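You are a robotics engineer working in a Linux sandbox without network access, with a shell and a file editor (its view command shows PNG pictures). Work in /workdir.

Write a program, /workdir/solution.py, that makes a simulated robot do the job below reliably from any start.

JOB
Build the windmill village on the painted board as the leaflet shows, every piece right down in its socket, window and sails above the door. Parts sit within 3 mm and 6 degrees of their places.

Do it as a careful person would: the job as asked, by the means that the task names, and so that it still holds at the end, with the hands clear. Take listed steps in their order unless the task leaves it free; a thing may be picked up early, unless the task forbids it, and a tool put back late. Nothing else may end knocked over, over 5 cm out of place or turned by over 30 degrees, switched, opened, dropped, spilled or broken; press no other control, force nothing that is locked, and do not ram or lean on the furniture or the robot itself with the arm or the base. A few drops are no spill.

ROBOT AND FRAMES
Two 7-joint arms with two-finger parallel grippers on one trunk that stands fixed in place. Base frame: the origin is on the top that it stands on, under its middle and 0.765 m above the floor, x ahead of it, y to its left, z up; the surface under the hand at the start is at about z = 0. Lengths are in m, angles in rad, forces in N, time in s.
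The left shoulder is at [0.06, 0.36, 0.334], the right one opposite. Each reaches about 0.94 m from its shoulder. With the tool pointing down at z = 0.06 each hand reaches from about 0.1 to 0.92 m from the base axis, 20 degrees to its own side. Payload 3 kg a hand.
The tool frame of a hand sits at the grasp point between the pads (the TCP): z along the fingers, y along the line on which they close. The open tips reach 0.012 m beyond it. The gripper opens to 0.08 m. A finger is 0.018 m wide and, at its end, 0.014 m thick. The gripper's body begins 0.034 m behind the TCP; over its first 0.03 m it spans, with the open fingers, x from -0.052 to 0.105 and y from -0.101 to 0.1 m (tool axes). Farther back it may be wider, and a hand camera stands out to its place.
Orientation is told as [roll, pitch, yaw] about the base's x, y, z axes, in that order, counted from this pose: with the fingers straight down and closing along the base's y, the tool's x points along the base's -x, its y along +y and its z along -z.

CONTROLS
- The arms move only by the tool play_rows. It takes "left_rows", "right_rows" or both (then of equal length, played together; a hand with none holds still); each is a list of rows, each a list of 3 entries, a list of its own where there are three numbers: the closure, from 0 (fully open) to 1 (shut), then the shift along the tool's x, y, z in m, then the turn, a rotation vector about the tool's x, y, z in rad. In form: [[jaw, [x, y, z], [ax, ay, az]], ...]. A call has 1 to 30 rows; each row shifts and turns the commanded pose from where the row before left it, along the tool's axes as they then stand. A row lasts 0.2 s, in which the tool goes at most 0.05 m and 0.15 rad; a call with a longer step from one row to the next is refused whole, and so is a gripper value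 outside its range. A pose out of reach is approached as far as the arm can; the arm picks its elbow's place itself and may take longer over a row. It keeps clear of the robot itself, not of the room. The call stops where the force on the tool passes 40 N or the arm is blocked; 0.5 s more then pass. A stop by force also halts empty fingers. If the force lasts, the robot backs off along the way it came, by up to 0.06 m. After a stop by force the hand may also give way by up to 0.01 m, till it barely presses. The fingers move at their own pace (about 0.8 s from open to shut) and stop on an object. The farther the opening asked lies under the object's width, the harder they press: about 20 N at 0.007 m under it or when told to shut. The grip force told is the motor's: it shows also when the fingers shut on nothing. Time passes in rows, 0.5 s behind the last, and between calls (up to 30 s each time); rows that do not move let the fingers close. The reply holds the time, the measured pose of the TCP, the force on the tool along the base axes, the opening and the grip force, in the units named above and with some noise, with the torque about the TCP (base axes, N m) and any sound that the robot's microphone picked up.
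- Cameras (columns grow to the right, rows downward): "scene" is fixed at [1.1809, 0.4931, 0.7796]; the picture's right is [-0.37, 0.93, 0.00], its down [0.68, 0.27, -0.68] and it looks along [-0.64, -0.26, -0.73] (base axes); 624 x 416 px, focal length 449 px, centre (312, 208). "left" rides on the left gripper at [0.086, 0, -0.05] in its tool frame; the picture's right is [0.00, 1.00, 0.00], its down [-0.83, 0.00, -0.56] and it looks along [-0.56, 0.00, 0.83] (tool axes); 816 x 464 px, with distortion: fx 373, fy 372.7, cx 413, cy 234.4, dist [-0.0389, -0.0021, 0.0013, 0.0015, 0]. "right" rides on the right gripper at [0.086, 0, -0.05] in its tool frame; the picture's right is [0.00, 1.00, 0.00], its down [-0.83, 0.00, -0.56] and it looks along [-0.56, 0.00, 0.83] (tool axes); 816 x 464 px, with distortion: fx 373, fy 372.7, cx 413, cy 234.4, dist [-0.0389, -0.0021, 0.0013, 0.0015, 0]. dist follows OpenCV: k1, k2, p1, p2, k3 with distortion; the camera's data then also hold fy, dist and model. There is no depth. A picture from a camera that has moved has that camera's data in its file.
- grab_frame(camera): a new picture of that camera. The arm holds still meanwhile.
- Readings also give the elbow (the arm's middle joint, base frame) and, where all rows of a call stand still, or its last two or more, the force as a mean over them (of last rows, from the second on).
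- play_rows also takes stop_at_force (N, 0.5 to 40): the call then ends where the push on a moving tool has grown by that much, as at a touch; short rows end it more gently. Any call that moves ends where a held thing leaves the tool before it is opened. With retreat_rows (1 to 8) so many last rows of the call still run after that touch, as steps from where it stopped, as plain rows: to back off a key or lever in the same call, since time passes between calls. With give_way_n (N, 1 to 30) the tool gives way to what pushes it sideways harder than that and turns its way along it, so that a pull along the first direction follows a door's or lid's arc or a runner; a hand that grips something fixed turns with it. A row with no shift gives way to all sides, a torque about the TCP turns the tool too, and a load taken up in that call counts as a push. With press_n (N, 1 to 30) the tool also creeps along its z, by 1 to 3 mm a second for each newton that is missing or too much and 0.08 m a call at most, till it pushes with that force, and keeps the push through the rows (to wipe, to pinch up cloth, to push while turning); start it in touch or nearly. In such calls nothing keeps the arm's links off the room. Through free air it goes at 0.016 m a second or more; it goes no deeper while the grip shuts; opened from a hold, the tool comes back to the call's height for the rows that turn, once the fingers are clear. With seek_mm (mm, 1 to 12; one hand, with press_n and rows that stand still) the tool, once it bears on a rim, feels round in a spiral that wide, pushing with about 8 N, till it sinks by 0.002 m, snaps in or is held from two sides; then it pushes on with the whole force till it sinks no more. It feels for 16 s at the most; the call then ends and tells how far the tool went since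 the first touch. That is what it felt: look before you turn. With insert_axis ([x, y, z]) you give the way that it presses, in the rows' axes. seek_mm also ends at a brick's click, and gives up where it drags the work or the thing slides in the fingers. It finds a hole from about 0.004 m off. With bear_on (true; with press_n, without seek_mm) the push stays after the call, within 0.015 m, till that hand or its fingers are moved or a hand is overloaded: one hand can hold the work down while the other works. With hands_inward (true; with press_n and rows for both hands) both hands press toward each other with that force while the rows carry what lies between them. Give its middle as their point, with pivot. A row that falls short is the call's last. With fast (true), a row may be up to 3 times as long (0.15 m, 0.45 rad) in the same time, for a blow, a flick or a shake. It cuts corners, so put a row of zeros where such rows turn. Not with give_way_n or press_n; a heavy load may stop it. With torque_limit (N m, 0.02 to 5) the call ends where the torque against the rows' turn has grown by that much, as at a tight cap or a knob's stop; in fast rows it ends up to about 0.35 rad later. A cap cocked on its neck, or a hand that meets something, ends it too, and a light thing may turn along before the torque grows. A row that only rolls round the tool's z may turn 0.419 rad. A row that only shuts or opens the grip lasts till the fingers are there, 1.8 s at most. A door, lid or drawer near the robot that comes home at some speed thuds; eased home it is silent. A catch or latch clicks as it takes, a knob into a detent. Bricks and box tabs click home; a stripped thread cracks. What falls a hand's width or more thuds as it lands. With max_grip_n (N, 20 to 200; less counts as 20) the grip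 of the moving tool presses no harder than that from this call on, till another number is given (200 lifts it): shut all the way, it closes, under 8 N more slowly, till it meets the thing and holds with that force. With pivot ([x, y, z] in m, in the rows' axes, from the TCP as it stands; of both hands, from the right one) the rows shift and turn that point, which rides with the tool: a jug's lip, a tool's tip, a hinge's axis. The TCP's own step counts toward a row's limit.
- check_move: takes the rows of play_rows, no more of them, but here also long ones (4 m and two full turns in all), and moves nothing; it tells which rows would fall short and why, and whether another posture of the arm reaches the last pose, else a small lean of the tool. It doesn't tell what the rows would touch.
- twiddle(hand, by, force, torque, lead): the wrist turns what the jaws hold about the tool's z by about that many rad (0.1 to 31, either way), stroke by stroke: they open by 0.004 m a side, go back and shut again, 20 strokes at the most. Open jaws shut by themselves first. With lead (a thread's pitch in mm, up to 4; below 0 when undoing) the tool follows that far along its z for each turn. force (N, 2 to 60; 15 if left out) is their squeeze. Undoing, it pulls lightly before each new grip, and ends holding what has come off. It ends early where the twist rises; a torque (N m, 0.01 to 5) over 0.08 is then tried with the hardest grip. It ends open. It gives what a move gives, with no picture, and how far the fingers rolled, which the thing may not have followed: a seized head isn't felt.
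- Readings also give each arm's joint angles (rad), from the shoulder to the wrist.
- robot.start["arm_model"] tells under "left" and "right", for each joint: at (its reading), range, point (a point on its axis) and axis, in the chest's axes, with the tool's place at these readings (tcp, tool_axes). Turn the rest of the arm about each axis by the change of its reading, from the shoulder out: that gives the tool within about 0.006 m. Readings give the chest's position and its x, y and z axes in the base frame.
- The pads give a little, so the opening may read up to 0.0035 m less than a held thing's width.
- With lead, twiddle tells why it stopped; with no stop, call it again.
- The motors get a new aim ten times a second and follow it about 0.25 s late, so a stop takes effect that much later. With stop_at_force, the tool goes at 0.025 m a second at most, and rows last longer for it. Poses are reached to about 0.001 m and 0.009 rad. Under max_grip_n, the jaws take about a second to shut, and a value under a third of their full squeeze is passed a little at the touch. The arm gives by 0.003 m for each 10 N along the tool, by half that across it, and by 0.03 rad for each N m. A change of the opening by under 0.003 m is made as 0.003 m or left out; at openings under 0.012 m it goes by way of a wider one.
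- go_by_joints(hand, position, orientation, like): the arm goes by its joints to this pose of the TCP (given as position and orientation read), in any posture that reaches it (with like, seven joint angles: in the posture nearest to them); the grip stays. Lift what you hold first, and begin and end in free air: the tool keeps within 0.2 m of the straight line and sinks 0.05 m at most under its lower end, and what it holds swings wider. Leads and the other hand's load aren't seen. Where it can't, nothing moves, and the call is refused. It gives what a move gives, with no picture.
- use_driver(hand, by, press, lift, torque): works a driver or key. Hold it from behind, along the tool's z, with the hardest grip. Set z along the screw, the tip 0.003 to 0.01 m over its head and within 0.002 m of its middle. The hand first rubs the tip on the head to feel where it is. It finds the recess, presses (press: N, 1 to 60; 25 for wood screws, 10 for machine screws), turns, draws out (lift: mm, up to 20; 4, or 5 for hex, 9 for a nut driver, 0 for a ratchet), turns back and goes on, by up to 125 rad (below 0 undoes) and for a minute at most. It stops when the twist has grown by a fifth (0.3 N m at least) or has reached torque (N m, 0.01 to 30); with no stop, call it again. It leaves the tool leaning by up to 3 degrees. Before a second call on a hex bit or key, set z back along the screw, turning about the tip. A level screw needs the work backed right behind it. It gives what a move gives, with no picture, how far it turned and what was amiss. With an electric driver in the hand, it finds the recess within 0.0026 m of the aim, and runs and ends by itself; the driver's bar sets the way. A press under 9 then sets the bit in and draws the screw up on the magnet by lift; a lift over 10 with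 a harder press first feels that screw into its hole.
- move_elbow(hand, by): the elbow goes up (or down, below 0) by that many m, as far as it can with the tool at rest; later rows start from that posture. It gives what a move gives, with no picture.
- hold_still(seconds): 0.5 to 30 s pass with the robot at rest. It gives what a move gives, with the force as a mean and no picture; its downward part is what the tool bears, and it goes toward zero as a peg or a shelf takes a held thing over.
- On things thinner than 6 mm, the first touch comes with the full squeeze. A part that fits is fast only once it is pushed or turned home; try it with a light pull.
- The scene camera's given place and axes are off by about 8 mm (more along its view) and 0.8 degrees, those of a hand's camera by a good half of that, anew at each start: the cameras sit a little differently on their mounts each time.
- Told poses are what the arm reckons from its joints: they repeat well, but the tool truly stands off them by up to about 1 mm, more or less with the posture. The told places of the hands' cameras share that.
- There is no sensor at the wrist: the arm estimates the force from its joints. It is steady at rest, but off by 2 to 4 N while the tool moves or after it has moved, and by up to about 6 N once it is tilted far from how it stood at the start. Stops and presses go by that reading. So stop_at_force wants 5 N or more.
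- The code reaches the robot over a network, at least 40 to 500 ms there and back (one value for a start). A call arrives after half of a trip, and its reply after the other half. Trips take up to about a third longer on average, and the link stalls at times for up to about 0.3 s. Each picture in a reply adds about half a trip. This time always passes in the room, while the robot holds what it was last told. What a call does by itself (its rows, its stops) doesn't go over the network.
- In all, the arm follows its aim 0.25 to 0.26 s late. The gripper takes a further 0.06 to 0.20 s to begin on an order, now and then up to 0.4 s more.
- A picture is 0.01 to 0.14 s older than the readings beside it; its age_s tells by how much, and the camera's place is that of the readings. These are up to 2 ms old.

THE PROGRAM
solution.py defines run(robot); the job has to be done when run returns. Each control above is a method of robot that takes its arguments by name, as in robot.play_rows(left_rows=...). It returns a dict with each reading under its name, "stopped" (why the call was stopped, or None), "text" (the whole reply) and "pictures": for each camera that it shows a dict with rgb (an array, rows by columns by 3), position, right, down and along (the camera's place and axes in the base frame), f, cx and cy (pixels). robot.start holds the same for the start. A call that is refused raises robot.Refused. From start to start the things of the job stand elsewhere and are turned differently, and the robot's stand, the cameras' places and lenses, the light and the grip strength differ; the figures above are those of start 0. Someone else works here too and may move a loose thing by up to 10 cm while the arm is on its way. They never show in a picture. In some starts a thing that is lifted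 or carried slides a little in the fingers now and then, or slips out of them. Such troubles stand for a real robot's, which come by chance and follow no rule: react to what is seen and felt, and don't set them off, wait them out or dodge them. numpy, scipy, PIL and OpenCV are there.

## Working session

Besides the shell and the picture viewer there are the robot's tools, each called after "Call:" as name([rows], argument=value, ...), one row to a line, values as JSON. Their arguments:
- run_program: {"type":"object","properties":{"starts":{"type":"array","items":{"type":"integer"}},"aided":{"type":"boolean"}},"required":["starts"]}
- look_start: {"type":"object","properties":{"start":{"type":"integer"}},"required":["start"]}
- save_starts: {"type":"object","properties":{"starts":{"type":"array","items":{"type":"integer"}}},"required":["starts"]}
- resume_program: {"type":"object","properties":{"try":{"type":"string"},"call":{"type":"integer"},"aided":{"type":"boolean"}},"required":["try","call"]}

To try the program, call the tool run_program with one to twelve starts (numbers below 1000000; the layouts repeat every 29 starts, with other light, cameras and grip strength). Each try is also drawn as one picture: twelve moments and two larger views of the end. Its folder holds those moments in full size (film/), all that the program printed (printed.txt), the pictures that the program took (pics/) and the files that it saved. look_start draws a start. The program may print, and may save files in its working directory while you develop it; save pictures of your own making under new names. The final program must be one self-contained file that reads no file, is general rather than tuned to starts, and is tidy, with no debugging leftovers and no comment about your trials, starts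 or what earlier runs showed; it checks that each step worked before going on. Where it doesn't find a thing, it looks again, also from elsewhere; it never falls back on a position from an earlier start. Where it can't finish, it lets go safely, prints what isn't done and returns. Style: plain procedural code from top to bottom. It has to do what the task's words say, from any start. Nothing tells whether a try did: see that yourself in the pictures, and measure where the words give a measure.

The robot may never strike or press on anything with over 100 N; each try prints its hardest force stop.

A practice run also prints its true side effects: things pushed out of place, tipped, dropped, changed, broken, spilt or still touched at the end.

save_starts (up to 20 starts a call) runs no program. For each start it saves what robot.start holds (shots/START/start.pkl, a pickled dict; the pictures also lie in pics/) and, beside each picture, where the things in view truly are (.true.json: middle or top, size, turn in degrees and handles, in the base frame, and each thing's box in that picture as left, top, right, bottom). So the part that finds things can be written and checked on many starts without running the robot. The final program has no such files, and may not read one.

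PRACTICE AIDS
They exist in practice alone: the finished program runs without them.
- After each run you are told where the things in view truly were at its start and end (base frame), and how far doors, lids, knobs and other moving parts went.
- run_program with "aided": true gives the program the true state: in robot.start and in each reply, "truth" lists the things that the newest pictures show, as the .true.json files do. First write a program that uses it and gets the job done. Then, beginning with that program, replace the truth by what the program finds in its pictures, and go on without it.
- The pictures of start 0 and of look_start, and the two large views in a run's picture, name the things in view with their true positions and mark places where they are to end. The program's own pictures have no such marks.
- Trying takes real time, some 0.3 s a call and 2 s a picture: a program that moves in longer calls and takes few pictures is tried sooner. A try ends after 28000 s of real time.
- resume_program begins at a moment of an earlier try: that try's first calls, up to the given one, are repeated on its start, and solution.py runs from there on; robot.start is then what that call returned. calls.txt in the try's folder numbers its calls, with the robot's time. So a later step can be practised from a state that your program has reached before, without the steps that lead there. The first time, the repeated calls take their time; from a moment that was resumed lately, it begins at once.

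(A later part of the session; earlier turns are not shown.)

Call:
run_program(starts=[123,162,90,99])

```text
start 123: the program ran to its end; ended at 2653 s after 1889 calls; force stops 0; side effects: none; picture: runs/036_start123/film.png
truly, at the start (base frame, m): painted village board middle [0.592, -0.151, 0.01], turned 92.0 degrees; mill tower foot middle [0.706, -0.347, 0.038], turned 2.0 degrees; mill tower top middle [0.811, -0.417, 0.033], turned 106.0 degrees; well roof middle [0.668, -0.416, 0.039], turned 90.0 degrees; mill roof middle [0.862, -0.218, 0.026], turned -156.0 degrees; sail cross middle [0.718, 0.257, 0.022], turned 90.0 degrees; tall cypress middle [0.61, 0.05, 0.071], turned 90.0 degrees; stone well middle [0.707, -0.431, 0.024], turned -137.0 degrees; stone bridge middle [0.866, 0.166, 0.02], turned 151.0 degrees; little olive tree middle [0.533, 0.118, 0.034], turned 52.0 degrees; clay donkey middle [0.657, 0.143, 0.037], turned 140.0 degrees; short cypress middle [0.773, -0.265, 0.012], turned 67.0 degrees; village piece tray middle [0.72, 0.12, 0.014], turned 90.0 degrees; flower bunch middle [0.381, -0.526, 0.254], turned 0.0 degrees; windmill leaflet middle [0.351, -0.137, 0.133], turned 87.0 degrees; flower jug middle [0.399, -0.546, 0.101], turned -50.0 degrees
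truly, at the end (base frame, m): painted village board middle [0.592, -0.151, 0.01], turned 92.0 degrees; mill tower foot middle [0.558, -0.197, 0.04], turned 91.0 degrees; mill tower top middle [0.554, -0.196, 0.087], turned 92.0 degrees; well roof middle [0.642, -0.232, 0.046], turned 92.0 degrees; mill roof middle [0.557, -0.196, 0.13], turned 92.0 degrees; sail cross middle [0.48, 0.305, 0.022], turned 60.0 degrees; tall cypress middle [0.523, -0.13, 0.073], turned -94.0 degrees; stone well middle [0.642, -0.232, 0.026], turned -123.0 degrees; stone bridge middle [0.342, 0.203, 0.016], turned -60.0 degrees; little olive tree middle [0.539, -0.057, 0.044], turned 159.0 degrees; clay donkey middle [0.642, -0.157, 0.039], turned 91.0 degrees; short cypress middle [0.529, -0.255, 0.053], turned -145.0 degrees; village piece tray middle [0.707, -0.422, 0.012], turned 89.0 degrees; windmill leaflet middle [0.351, -0.137, 0.133], turned 87.0 degrees; flower jug middle [0.399, -0.546, 0.101], turned -50.0 degrees; flower bunch middle [0.381, -0.526, 0.254], turned 0.0 degrees
truly, parts that move: giftbox right inner wall turns from 90 (shut) to 0 (open) degrees: 0 at the start, 0 to 0 on the way, 0 at the end
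GAVE UP sail cross
GAVE UP stone bridge

start 162: the program ran to its end; ended at 1945 s after 1580 calls; force stops 0; side effects: none; picture: runs/036_start162/film.png
truly, at the start (base frame, m): painted village board middle [0.554, 0.181, 0.01], turned -180.0 degrees; mill tower foot middle [0.752, 0.396, 0.038], turned 153.0 degrees; mill tower top middle [0.854, 0.43, 0.033], turned 158.0 degrees; well roof middle [0.656, 0.405, 0.036], turned 91.0 degrees; mill roof middle [0.755, 0.269, 0.034], turned -120.0 degrees; sail cross middle [0.35, 0.332, 0.03], turned -178.0 degrees; tall cypress middle [0.366, 0.213, 0.07], turned -175.0 degrees; stone well middle [0.841, 0.324, 0.024], turned 137.0 degrees; stone bridge middle [0.219, 0.346, 0.023], turned -164.0 degrees; little olive tree middle [0.245, 0.208, 0.041], turned 106.0 degrees; clay donkey middle [0.418, 0.403, 0.019], turned 46.0 degrees; short cypress middle [0.844, 0.264, 0.02], turned 40.0 degrees; windmill leaflet middle [0.515, -0.065, 0.133], turned 177.0 degrees; village piece tray middle [0.314, 0.328, 0.014], turned 174.0 degrees; flower bunch middle [0.926, -0.019, 0.254], turned 90.0 degrees; flower jug middle [0.946, -0.001, 0.101], turned 40.0 degrees
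truly, at the end (base frame, m): painted village board middle [0.554, 0.181, 0.01], turned -180.0 degrees; mill tower foot middle [0.599, 0.145, 0.04], turned -179.0 degrees; mill tower top middle [0.599, 0.141, 0.087], turned -179.0 degrees; well roof middle [0.637, 0.229, 0.046], turned -180.0 degrees; mill roof middle [0.599, 0.143, 0.13], turned -178.0 degrees; sail cross middle [0.598, 0.174, 0.133], turned 69.0 degrees; tall cypress middle [0.532, 0.113, 0.073], turned 92.0 degrees; stone well middle [0.637, 0.229, 0.026], turned 109.0 degrees; stone bridge middle [0.218, 0.346, 0.023], turned -164.0 degrees; little olive tree middle [0.459, 0.13, 0.044], turned -79.0 degrees; clay donkey middle [0.561, 0.231, 0.039], turned -180.0 degrees; short cypress middle [0.657, 0.115, 0.053], turned -37.0 degrees; village piece tray middle [0.822, 0.308, 0.012], turned 179.0 degrees; village piece tray middle [0.312, 0.327, 0.014], turned 174.0 degrees; windmill leaflet middle [0.515, -0.065, 0.133], turned 177.0 degrees
GAVE UP stone bridge
The village is built.

start 90: the program ran to its end; ended at 1819 s after 1189 calls; force stops 0; side effects: none; picture: runs/036_start90/film.png
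truly, at the start (base frame, m): painted village board middle [0.549, 0.183, 0.01], turned -180.0 degrees; mill tower foot middle [0.631, 0.403, 0.03], turned -59.0 degrees; mill tower top middle [0.875, 0.41, 0.033], turned 126.0 degrees; well roof middle [0.879, 0.269, 0.039], turned -69.0 degrees; mill roof middle [0.772, 0.376, 0.034], turned -145.0 degrees; sail cross middle [0.317, 0.326, 0.03], turned 179.0 degrees; tall cypress middle [0.35, 0.208, 0.071], turned 179.0 degrees; stone well middle [0.749, 0.298, 0.024], turned 56.0 degrees; stone bridge middle [0.213, 0.363, 0.024], turned 101.0 degrees; little olive tree middle [0.22, 0.127, 0.034], turned -176.0 degrees; clay donkey middle [0.34, 0.437, 0.037], turned 164.0 degrees; short cypress middle [0.811, 0.294, 0.02], turned -43.0 degrees; windmill leaflet middle [0.553, -0.073, 0.133], turned -180.0 degrees; flower bunch middle [0.926, -0.019, 0.254], turned 90.0 degrees; flower jug middle [0.946, -0.001, 0.101], turned 40.0 degrees; village piece tray middle [0.282, 0.319, 0.014], turned 179.0 degrees
truly, at the end (base frame, m): painted village board middle [0.549, 0.183, 0.01], turned -180.0 degrees; mill tower foot middle [0.594, 0.148, 0.04], turned 180.0 degrees; mill tower top middle [0.594, 0.144, 0.087], turned 180.0 degrees; well roof middle [0.632, 0.231, 0.046], turned 0.0 degrees; mill roof middle [0.594, 0.147, 0.13], turned 179.0 degrees; sail cross middle [0.595, 0.178, 0.133], turned 96.0 degrees; tall cypress middle [0.527, 0.115, 0.073], turned 86.0 degrees; stone well middle [0.632, 0.232, 0.026], turned 82.0 degrees; stone bridge middle [0.491, 0.228, 0.026], turned -180.0 degrees; little olive tree middle [0.454, 0.133, 0.044], turned 112.0 degrees; clay donkey middle [0.557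, 0.233, 0.039], turned -180.0 degrees; short cypress middle [0.652, 0.117, 0.053], turned -58.0 degrees; village piece tray middle [0.828, 0.318, 0.012], turned 176.0 degrees; village piece tray middle [0.282, 0.319, 0.014], turned 179.0 degrees; windmill leaflet middle [0.553, -0.073, 0.133], turned -180.0 degrees
The village is built.

start 99: the program ran to its end; ended at 1754 s after 1102 calls; force stops 0; side effects: none; picture: runs/036_start99/film.png
truly, at the start (base frame, m): painted village board middle [0.55, 0.2, 0.01], turned -177.0 degrees; mill tower foot middle [0.801, 0.434, 0.038], turned 72.0 degrees; mill tower top middle [0.638, 0.423, 0.025], turned 99.0 degrees; well roof middle [0.85, 0.285, 0.023], turned -128.0 degrees; mill roof middle [0.767, 0.319, 0.034], turned -123.0 degrees; sail cross middle [0.317, 0.326, 0.03], turned 179.0 degrees; tall cypress middle [0.35, 0.208, 0.071], turned 179.0 degrees; stone well middle [0.871, 0.358, 0.024], turned 14.0 degrees; stone bridge middle [0.143, 0.457, 0.016], turned 103.0 degrees; little olive tree middle [0.361, 0.134, 0.034], turned -16.0 degrees; clay donkey middle [0.353, 0.419, 0.037], turned 1.0 degrees; short cypress middle [0.872, 0.214, 0.051], turned 82.0 degrees; windmill leaflet middle [0.519, -0.061, 0.133], turned -178.0 degrees; village piece tray middle [0.282, 0.319, 0.014], turned 179.0 degrees; flower bunch middle [0.926, -0.019, 0.254], turned 90.0 degrees; village piece tray middle [0.835, 0.319, 0.012], turned 177.0 degrees
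truly, at the end (base frame, m): painted village board middle [0.55, 0.2, 0.01], turned -177.0 degrees; mill tower foot middle [0.597, 0.167, 0.04], turned -177.0 degrees; mill tower top middle [0.598, 0.161, 0.087], turned -178.0 degrees; well roof middle [0.631, 0.252, 0.046], turned 3.0 degrees; mill roof middle [0.598, 0.164, 0.13], turned -177.0 degrees; sail cross middle [0.596, 0.195, 0.133], turned -177.0 degrees; tall cypress middle [0.531, 0.131, 0.073], turned 28.0 degrees; stone well middle [0.632, 0.252, 0.026], turned -111.0 degrees; stone bridge middle [0.49, 0.242, 0.026], turned -177.0 degrees; little olive tree middle [0.458, 0.145, 0.044], turned -27.0 degrees; clay donkey middle [0.556, 0.251, 0.039], turned -177.0 degrees; short cypress middle [0.656, 0.138, 0.053], turned -82.0 degrees; village piece tray middle [0.835, 0.319, 0.012], turned 177.0 degrees; village piece tray middle [0.284, 0.319, 0.014], turned 178.0 degrees; windmill leaflet middle [0.519, -0.061, 0.133], turned -178.0 degrees
The village is built.
```

```bash
cd /workdir && ls && wc -l src/*.py && ls runs && du -sh .
```

```text
build.sh
dev
pics
runs
shots
solution.py
src
start0
tab.py
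v
    86 src/a_geom.py
    82 src/b_kin.py
   175 src/c_models.py
   114 src/c_pieces.py
   229 src/d_fit.py
   181 src/e_room.py
   182 src/f_move.py
   173 src/g_board.py
   138 src/h_stereo.py
   239 src/i_find.py
   275 src/j_plan.py
   465 src/k_work.py
  2339 total
002_start1
004_start0
005_start0
006_start6
007_start9
008_start17
008_start7
009_start0
010_start0
011_start0
012_start0
013_start0
014_start0
015_start0
016_start0
017_start0
018_start0
019_start30
019_start36
020_start46
020_start51
020_start59
020_start65
021_start32
021_start33
021_start34
021_start49
022_start30
022_start49
023_start30
023_start49
024_start34
024_start35
024_start37
024_start51
025_start104
025_start107
025_start109
025_start88
032_start0
034_start0
035_start133
035_start92
035_start94
035_start95
036_start123
036_start162
036_start90
036_start99
3.2G	.
```

```bash
cd /workdir && python3 dev/lg.py 036 | cut -c1-220 | head -150
```

```text
# 036_start123 3000 c1852 e
   c81 tower foot: TRAVEL FAILED@105*4 scan9 seat t
   c412 tall cypress: rest TRAVEL FAILED@432 LAY FAILED@432 spare t seat t
   c575 short cypress: rest seat t
   c674 olive tree: PLAN@680 seat t
   c753 sail cross: rest PLAN@791 rest NOLOOK@828 scan3 PLAN@883 rest PLAN@915 rest PLAN@947 rest PLAN@981 rest PLAN@1013 rest PLAN@1044 rest PLAN@1078 rest PLAN@1113 rest PLAN@1148 rest GAVE UP@1179
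   c1226 well roof: rest seat t seat t
   c1371 stone bridge: rest t TRAVEL FAILED@1399 PLAN@1406 rest PLAN@1437 rest PLAN@1471 rest PLAN@1501 rest LAY FAILED@1518 PLAN@1538 rest PLAN@1576 rest PLAN@1610 rest ASTRAY@1611 t PLAN@1641 rest t PLAN@1673 rest ASTR
   c1739 donkey: rest seat
   c1848 short cypress(2): TOTAL LIMIT@1852
# 036_start162 2120 c1563 e
   c78 tower foot: scan9 scan3 seat t
   c490 short cypress: rest seat t
   c591 olive tree: NOLOOK@603 scan3 rest t seat t
   c869 stone bridge: NOLOOK@882 scan3 NOLOOK@939 scan3 NOLOOK@996 scan3 NOLOOK@1051 scan3 NOLOOK@1107 scan3 NOLOOK@1163 scan3 NOLOOK@1220 scan3 NOLOOK@1276 scan3 NOLOOK@1332 scan3 NOLOOK@1391 TIME LIMIT@1407 GAVE UP@140
   c1407 donkey: rest seat
# 036_start90 1899 c1160 e
   c381 tall cypress: seat t seat t
   c505 short cypress: rest*2 seat t
   c630 olive tree: ASTRAY@635 seat t*3
   c865 well roof: rest seat t
   c954 stone bridge: seat REFUSED@980*2
# 036_start99 1815 c1068 e
   c79 tower foot: scan9 NOLOOK@250 scan3 seat t
   c805 stone bridge: seat t PICK FAILED@819 seat t PICK FAILED@832 seat t PICK FAILED@845 seat t PICK FAILED@858 rest t PICK FAILED@871 seat t PICK FAILED@884 seat REFUSED@905
   c975 tower foot(2): ASTRAY@979
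```

```bash
cd /workdir && cat src/j_plan.py
```

```text
# ---------------------------------------------------------------- choosing a grip

PLAY = 13 * MM
LEAST_PLAY = 5 * MM


def openings(tools, widths, play=PLAY):
    """How far to open the jaws round a piece: wider where they close on a slope."""
    return np.minimum(OPEN, widths + play + 0.07 * abs(tools[..., 2, 1]))


def roomy_opening(room, tool, width):
    """The opening with as much play as the things beside the fingers allow."""
    choices = openings(tool, width, np.linspace(PLAY, LEAST_PLAY, 8))
    clear = above(room["fine"], 1, carry(tool, both_fingers(FINGER_FINE, choices))).min(1) > 0
    return choices[clear.argmax() if clear.any() else -1]


def lowest_over(heights, layer, tools, points):
    """For each tool pose, the least height of its points over a layer of a height map."""
    parts = [above(heights, layer, carry(tools[k:k + 200], points if points.ndim == 2 else points[k:k + 200])).min(1)
             for k in range(0, len(tools), 200)]
    return np.concatenate([np.zeros(0)] + parts)


def clears_piece(shape, up, chosen):
    """Those of the chosen grasps that the open hand can take and leave along a direction in the piece."""
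    lying = turned_up(up)
    heights = relief(carry(lying, np.vstack([shape["points"], shape["corners"]])), MM, (1, 4), floor=-1)
    chosen = chosen[shape["grasps"][chosen, :3, 2] @ up < -0.2]
    for points in (HAND_COARSE, HAND_FINE):
        chosen = chosen[lowest_over(heights, 1, lying @ shape["grasps"][chosen], points) > 2.5 * MM]
    fingers = both_fingers(FINGER_FINE, openings(lying @ shape["grasps"][chosen], shape["widths"][chosen]) - 4 * MM)
    return chosen[lowest_over(heights, 0, lying @ shape["grasps"][chosen], fingers) > 0.7 * MM]


def crowding(job, hand, room, tools, widths):
    """A cost for how near the hand comes to other things at these poses; infinite where it would touch."""
    costs = np.zeros(len(tools))
    narrow, wide = openings(tools, widths, LEAST_PLAY), openings(tools, widths)
    closest = (1, 3) if job["tight"] else (2, 5)
    tests = [(FINGER_COARSE, narrow, 0, 1.2, np.inf), (HAND_COARSE, None, *closest, np.inf),
             (FINGER_FINE, widths, 0, 1, np.inf), (FINGER_FINE, narrow, 0, 1.2, np.inf),
             (HAND_FINE, None, *closest, np.inf), (FINGER_FINE, narrow, 1, 1.2, 10), (FINGER_FINE, wide, 1, 1.2, 1),
             (FINGER_COARSE, wide, 2, 3, 0.7), (HAND_COARSE, None, 3, 12, 1)]
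    tests += [(HAND_DENSE, None, 1, 3, np.inf), (HAND_DENSE, None, 1, 6, 3), (HAND_FINE, None, 2, 3, 3)] * job["tight"]
    for points, jaws, layer, margin, cost in tests:
        free = np.flatnonzero(np.isfinite(costs))
        if jaws is not None:
            points = both_fingers(points, jaws[free])
        costs[free[lowest_over(room["fine"], layer, tools[free], points) < margin * MM]] += cost
    free = np.flatnonzero(np.isfinite(costs))
    gaps = gap_to_robot(job, hand, carry(tools[free], HAND_COARSE[::6])).min(1, initial=1)
    costs[free] += np.where(gaps > 0.015, np.clip(2 - gaps / 0.025, 0, 2), np.inf)
    return costs


def awkwardness(hand, tools):
    """The strain of the easiest posture for each tool pose; infinite out of reach."""
    costs = np.full(len(tools), np.inf)
    index, joints = postures(hand, tools, 60)
    np.minimum.at(costs, index, strain(joints))
    return costs


def stance_costs(job, hand, room, tools, widths):
    costs = crowding(job, hand, room, tools, widths) + 2 * np.arccos(np.clip(-tools[:, 2, 2], -1, 1)) ** 2
    for failed in job["failed"]:
        unlike = (abs(tools - failed)[:, :3] / (0.3, 0.3, 0.3, 0.02)).max((1, 2))
        costs += 3 * (unlike < 1) + 8 * (unlike < 0.3)
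    free = np.isfinite(costs)
    costs[free] += awkwardness(hand, tools[free])
    return costs


def hover_posture(job, hand, tool, way, room, carried):
    """A posture in free air from which the tool gets to its pose against that way, or None."""
    there = best_posture(job, hand, tool[None], [0], room, gap=0.012)
    backed = np.array([shift(way * min(d, 0.05) + Z * max(0, d - 0.05)) @ tool for d in np.arange(0.03, 0.26, 0.01)])
    if there is None or above(room["fine"], 1, carry(backed[:3], HAND_COARSE)).min() < 3 * MM:
        return None
    hover = backed[in_free_air(shift(-5 * MM * Z) @ backed, room, carried)][:1]
    found = best_posture(job, hand, hover, [0], room, there[1], gap=0.012)
    if found is None or abs(found[1] - there[1]).max() > 0.9:
        return None
    if reach_to(nearer_hand(tool[:3, 3]), tool[:3, 3]) < 0.3:
        if any("no clear posture" in verdict_on(job, hand, target) for target in (tool, hover[0])):
            return None
    return found[1]


def middle_of(job, name):
    return carry(job["poses"][name], job["kit"][name]["middle"])


def seat_of(job, name):
    """Where a piece belongs: over what it stands on as that is, and turned as the board is."""
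    shape = job["kit"][name]
    if shape["on"] is None:
        return job["board"] @ shape["seat"]
    seat = job["poses"][shape["on"]] @ shape["seat"]
    return pose(job["board"][:3, :3], seat[:3, 3]) if shape["mark"] else seat


def rider_on(job, name):
    """The piece that sits in this one's socket, or None."""
    for other, T in job["poses"].items():
        if job["kit"][other]["on"] == name and norm((T - seat_of(job, other))[:3, 3]) < 0.015:
            return other
    return None


def way_out(job, name):
    """The direction in which a piece lifts off: along its axis where it may stand in a hole, and away from a pedestal."""
    T, seat, middle = job["poses"][name], seat_of(job, name), middle_of(job, name)
    if norm(T[:3, 3] - seat[:3, 3]) < 0.015 and T[:3, 2] @ seat[:3, 2] > 0.95:
        return seat[:3, 2]
    outward = (middle - SHOULDER[nearer_hand(middle)]) * (1, 1, 0)
    if norm(outward) < 0.155:
        return unit(Z + 0.7 * unit(outward))
    return T[:3, 2] if np.cos(12 * DEG) < T[2, 2] < np.cos(3 * DEG) else Z


def pick_costs(job, hand, name, slack=0):
    """The cost of each grasp on a piece as it lies, with the things round it taken as lower by a slack."""
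    shape, T = job["kit"][name], shift(slack * Z) @ job["poses"][name]
    costs = np.full(len(shape["grasps"]), np.inf)
    chosen = clears_piece(shape, way_out(job, name) @ T[:3, :3], np.arange(len(costs)))
    costs[chosen] = stance_costs(job, hand, surroundings(job, name), T @ shape["grasps"][chosen], shape["widths"][chosen])
    return costs + shape["costs"]


def pick_posture(job, hand, name, grasp, room):
    shape = job["kit"][name]
    tool = job["poses"][name] @ shape["grasps"][grasp]
    return hover_posture(job, hand, tool, way_out(job, name), room, hand_points(openings(tool, shape["widths"][grasp])))


def spins_of(shape):
    return np.array([turn(Z * 2 * np.pi * k / shape["alike"]) for k in range(shape["alike"])])


def plan_seating(job, hand, name, socket, at_pick):
    """A grasp that serves both where the piece lies and in a socket, with the piece's spin there; or None."""
    shape, seat = job["kit"][name], seat_of(job, socket)
    room, whole = surroundings(job, name), surroundings(job)
    chosen = clears_piece(shape, Z, np.flatnonzero(np.isfinite(at_pick) & (shape["costs"] < ASKEW)))
    spins = spins_of(shape)
    spin, grasp = (grid.ravel() for grid in np.meshgrid(np.arange(len(spins)), chosen))
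    spun = spins[spin] @ shape["grasps"][grasp]
    _, first, same = np.unique((spun + 1e-7).round(4).reshape(-1, 16) + 0, axis=0, return_index=True, return_inverse=True)
    at_seat = stance_costs(job, hand, room, seat @ spun[first], shape["widths"][grasp[first]])
    if shape["mark"]:
        at_seat += 1.5 * (1 + spun[first, 1, 0])
    costs = at_pick[grasp] + at_seat[same]
    for _ in range(80):
        if not np.isfinite(costs).any():
            break
        k = costs.argmin()
        load = hand_points(shape["widths"][grasp[k]], shape, inv(shape["grasps"][grasp[k]]))
        joints = pick_posture(job, hand, name, grasp[k], whole)
        if joints is None:
            at_pick[grasp[k]] = costs[grasp == grasp[k]] = np.inf
        elif hover_posture(job, hand, seat @ spun[k], seat[:3, 2], room, load) is None:
            costs[same == same[k]] = np.inf
        else:
            return {"grasp": grasp[k], "joints": joints, "socket": socket, "spin": spins[spin[k]]}
    return None


def free_spots(job, hand, room, radius):
    """Places on the bare table with that much room round them, the handiest first."""
    spots = carry(job["board"], box(np.arange(-0.5, 0.5, 0.02), np.arange(-0.4, 0.3, 0.02), (0,))) * (1, 1, 0)
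    tops = room["fine"]["layers"][0].max(2)
    space, elbow_room = (cKDTree(room["fine"]["corner"] + np.argwhere(tops > height) * room["fine"]["cell"])
                         .query(spots[:, :2], [12])[0][:, 0] for height in (6 * MM, 0.06))
    seen = np.vstack([job["clutter"], carry(job["board"], BOARD_POINTS)])[:, :2]
    ways = lathe([(1, 0)], 24)[:, :2]
    inside = (np.percentile(seen @ ways.T, 99.5, axis=0) - spots[:, :2] @ ways.T).min(1)
    costs = (norm(spots - job["board"][:3, 3], axis=1) - 3 * np.minimum(space, 0.11) - 2 * np.minimum(inside, 0.12)
             - 3 * np.minimum(elbow_room, 0.18))
    for side in (hand, nearer_hand(job["board"][:3, 3])):
        costs += 2 * np.maximum(0, abs(norm(spots[:, :2] - SHOULDER[side][:2], axis=1) - 0.5) - 0.13)
    kept = []
    for k in np.argsort(costs):
        if space[k] > radius and inside[k] > 0.06 and all(norm(spots[k] - other) > 0.065 for other in kept):
            kept.append(spots[k])
    return kept[:8]


def ways_to_lay(shape, grasps, at_pick):
    """Poses on the table that the hand can give a piece: (grasps, poses, costs), cheap where it ends upright."""
    leans = np.array([pose(FINGERS_DOWN) @ turn(Y * a * DEG) for a in np.arange(-75, 76, 7.5)])
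    lean, grasp = (grid.ravel() for grid in np.meshgrid(np.arange(len(leans)), np.flatnonzero(np.isfinite(at_pick))))
    laid = leans[lean] @ inv(grasps[grasp])
    lowest = (laid[:, 2, :3] @ shape["hull"].T).min(1) + laid[:, 2, 3]
    laid[:, :3, 3] -= np.c_[carry(laid, shape["middle"][None])[:, 0, :2], lowest]
    under_hand = np.minimum(carry(leans, HAND_FINE)[..., 2].min(1) - 8 * MM,
                            carry(leans, FINGER_FINE)[..., 2].min(1) - 3 * MM)
    up = UPS.query(laid[:, 2, :3])[1]
    rest = shape["rest"][up]
    tipping = np.arccos(np.clip((laid[:, 2, :3] * UPS.data[rest]).sum(1), -1, 1))
    costs = (at_pick[grasp] + 2 * np.arccos(-leans[lean, 2, 2]) ** 2 + 12 * np.arccos(UPS.data[rest, 2])
             + 5 * tipping + 150 * (shape["heights"][up] - shape["heights"][rest]))
    return grasp, laid, np.where(under_hand[lean] < lowest, np.inf, costs)


def resting_plans(job, hand, name, grasps, widths, at_pick):
    """Yields ways to lay the piece on a free spot with one of these grasps, the most nearly upright first."""
    shape, joints = job["kit"][name], None
    room, whole = surroundings(job, name), surroundings(job)
    spots = free_spots(job, hand, room, shape["radius"] + 5 * MM)
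    if not spots or not np.isfinite(at_pick).any():
        return
    grasp, laid, costs = ways_to_lay(shape, grasps, at_pick)
    places = np.array([shift(spot) @ turn(Z * a * DEG) for spot in spots for a in range(0, 360, 30)])
    for _ in range(150):
        k = costs.argmin()
        if np.isinf(costs[k]):
            break
        costs[k] = np.inf
        if not job["held"]:
            if not len(clears_piece(dict(shape, grasps=grasps), laid[k, 2, :3], grasp[k:k + 1])):
                continue
            joints = pick_posture(job, hand, name, grasp[k], whole)
            if joints is None:
                costs[grasp == grasp[k]] = np.inf
                continue
        poses, held = places @ laid[k], grasps[grasp[k]]
        there = stance_costs(job, hand, room, poses @ held, np.full(len(poses), widths[grasp[k]]))
        there += np.arange(len(poses)) // 12 * 0.2 + job["chance"].random(len(poses))
        load = hand_points(widths[grasp[k]], shape, inv(held))
        for n in np.argsort(there)[:20]:
            if np.isfinite(there[n]) and hover_posture(job, hand, poses[n] @ held, Z, room, load) is not None:
                yield {"grasp": grasp[k], "joints": joints, "socket": None, "pose": poses[n]}


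def plan_to_socket(job, hand, name, at_pick):
    """A plan that takes a piece to its seat, or a lying tree to a free hole where it can be gripped anew; or None."""
    spare = [tree for tree in TREES if name in TREES and tree != name and tree not in job["seated"]]
    for socket in [name] + spare * int(job["poses"][name][2, 2] < 0.9):
        plan = plan_seating(job, hand, name, socket, at_pick)
        if plan:
            return plan
    return None


def leads_on(job, name, T):
    """Whether a piece that is laid down at this pose could be taken to a socket from there."""
    hand = nearer_hand(job["board"][:3, 3])
    later = dict(job, poses={**job["poses"], name: settled(job["kit"][name], T)},
                 reading={**job["reading"], HANDS[hand == "left"] + "_joint angles": FOLDED})
    return plan_to_socket(later, hand, name, pick_costs(later, hand, name)) is not None


def plan_move(job, hand, name, seating=True):
    """The next move for a piece: into a socket, else to where it can be gripped anew; or None.

    The margins round the hand are cut down only where nothing else leads on."""
    shape, aside = job["kit"][name], None
    for slack in (0, 2.5 * MM):
        for trial in (job, dict(job, tight=True)):
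            at_pick = pick_costs(trial, hand, name, slack)
            plan = seating and name not in job["unmarked"] and plan_to_socket(trial, hand, name, at_pick)
            if plan:
                return plan
            for plan in itertools.islice(resting_plans(trial, hand, name, shape["grips"], shape["widths"], at_pick), 40):
                if leads_on(trial, name, plan["pose"]):
                    return plan
                aside = aside or plan
        if aside:
            break
    return aside
```

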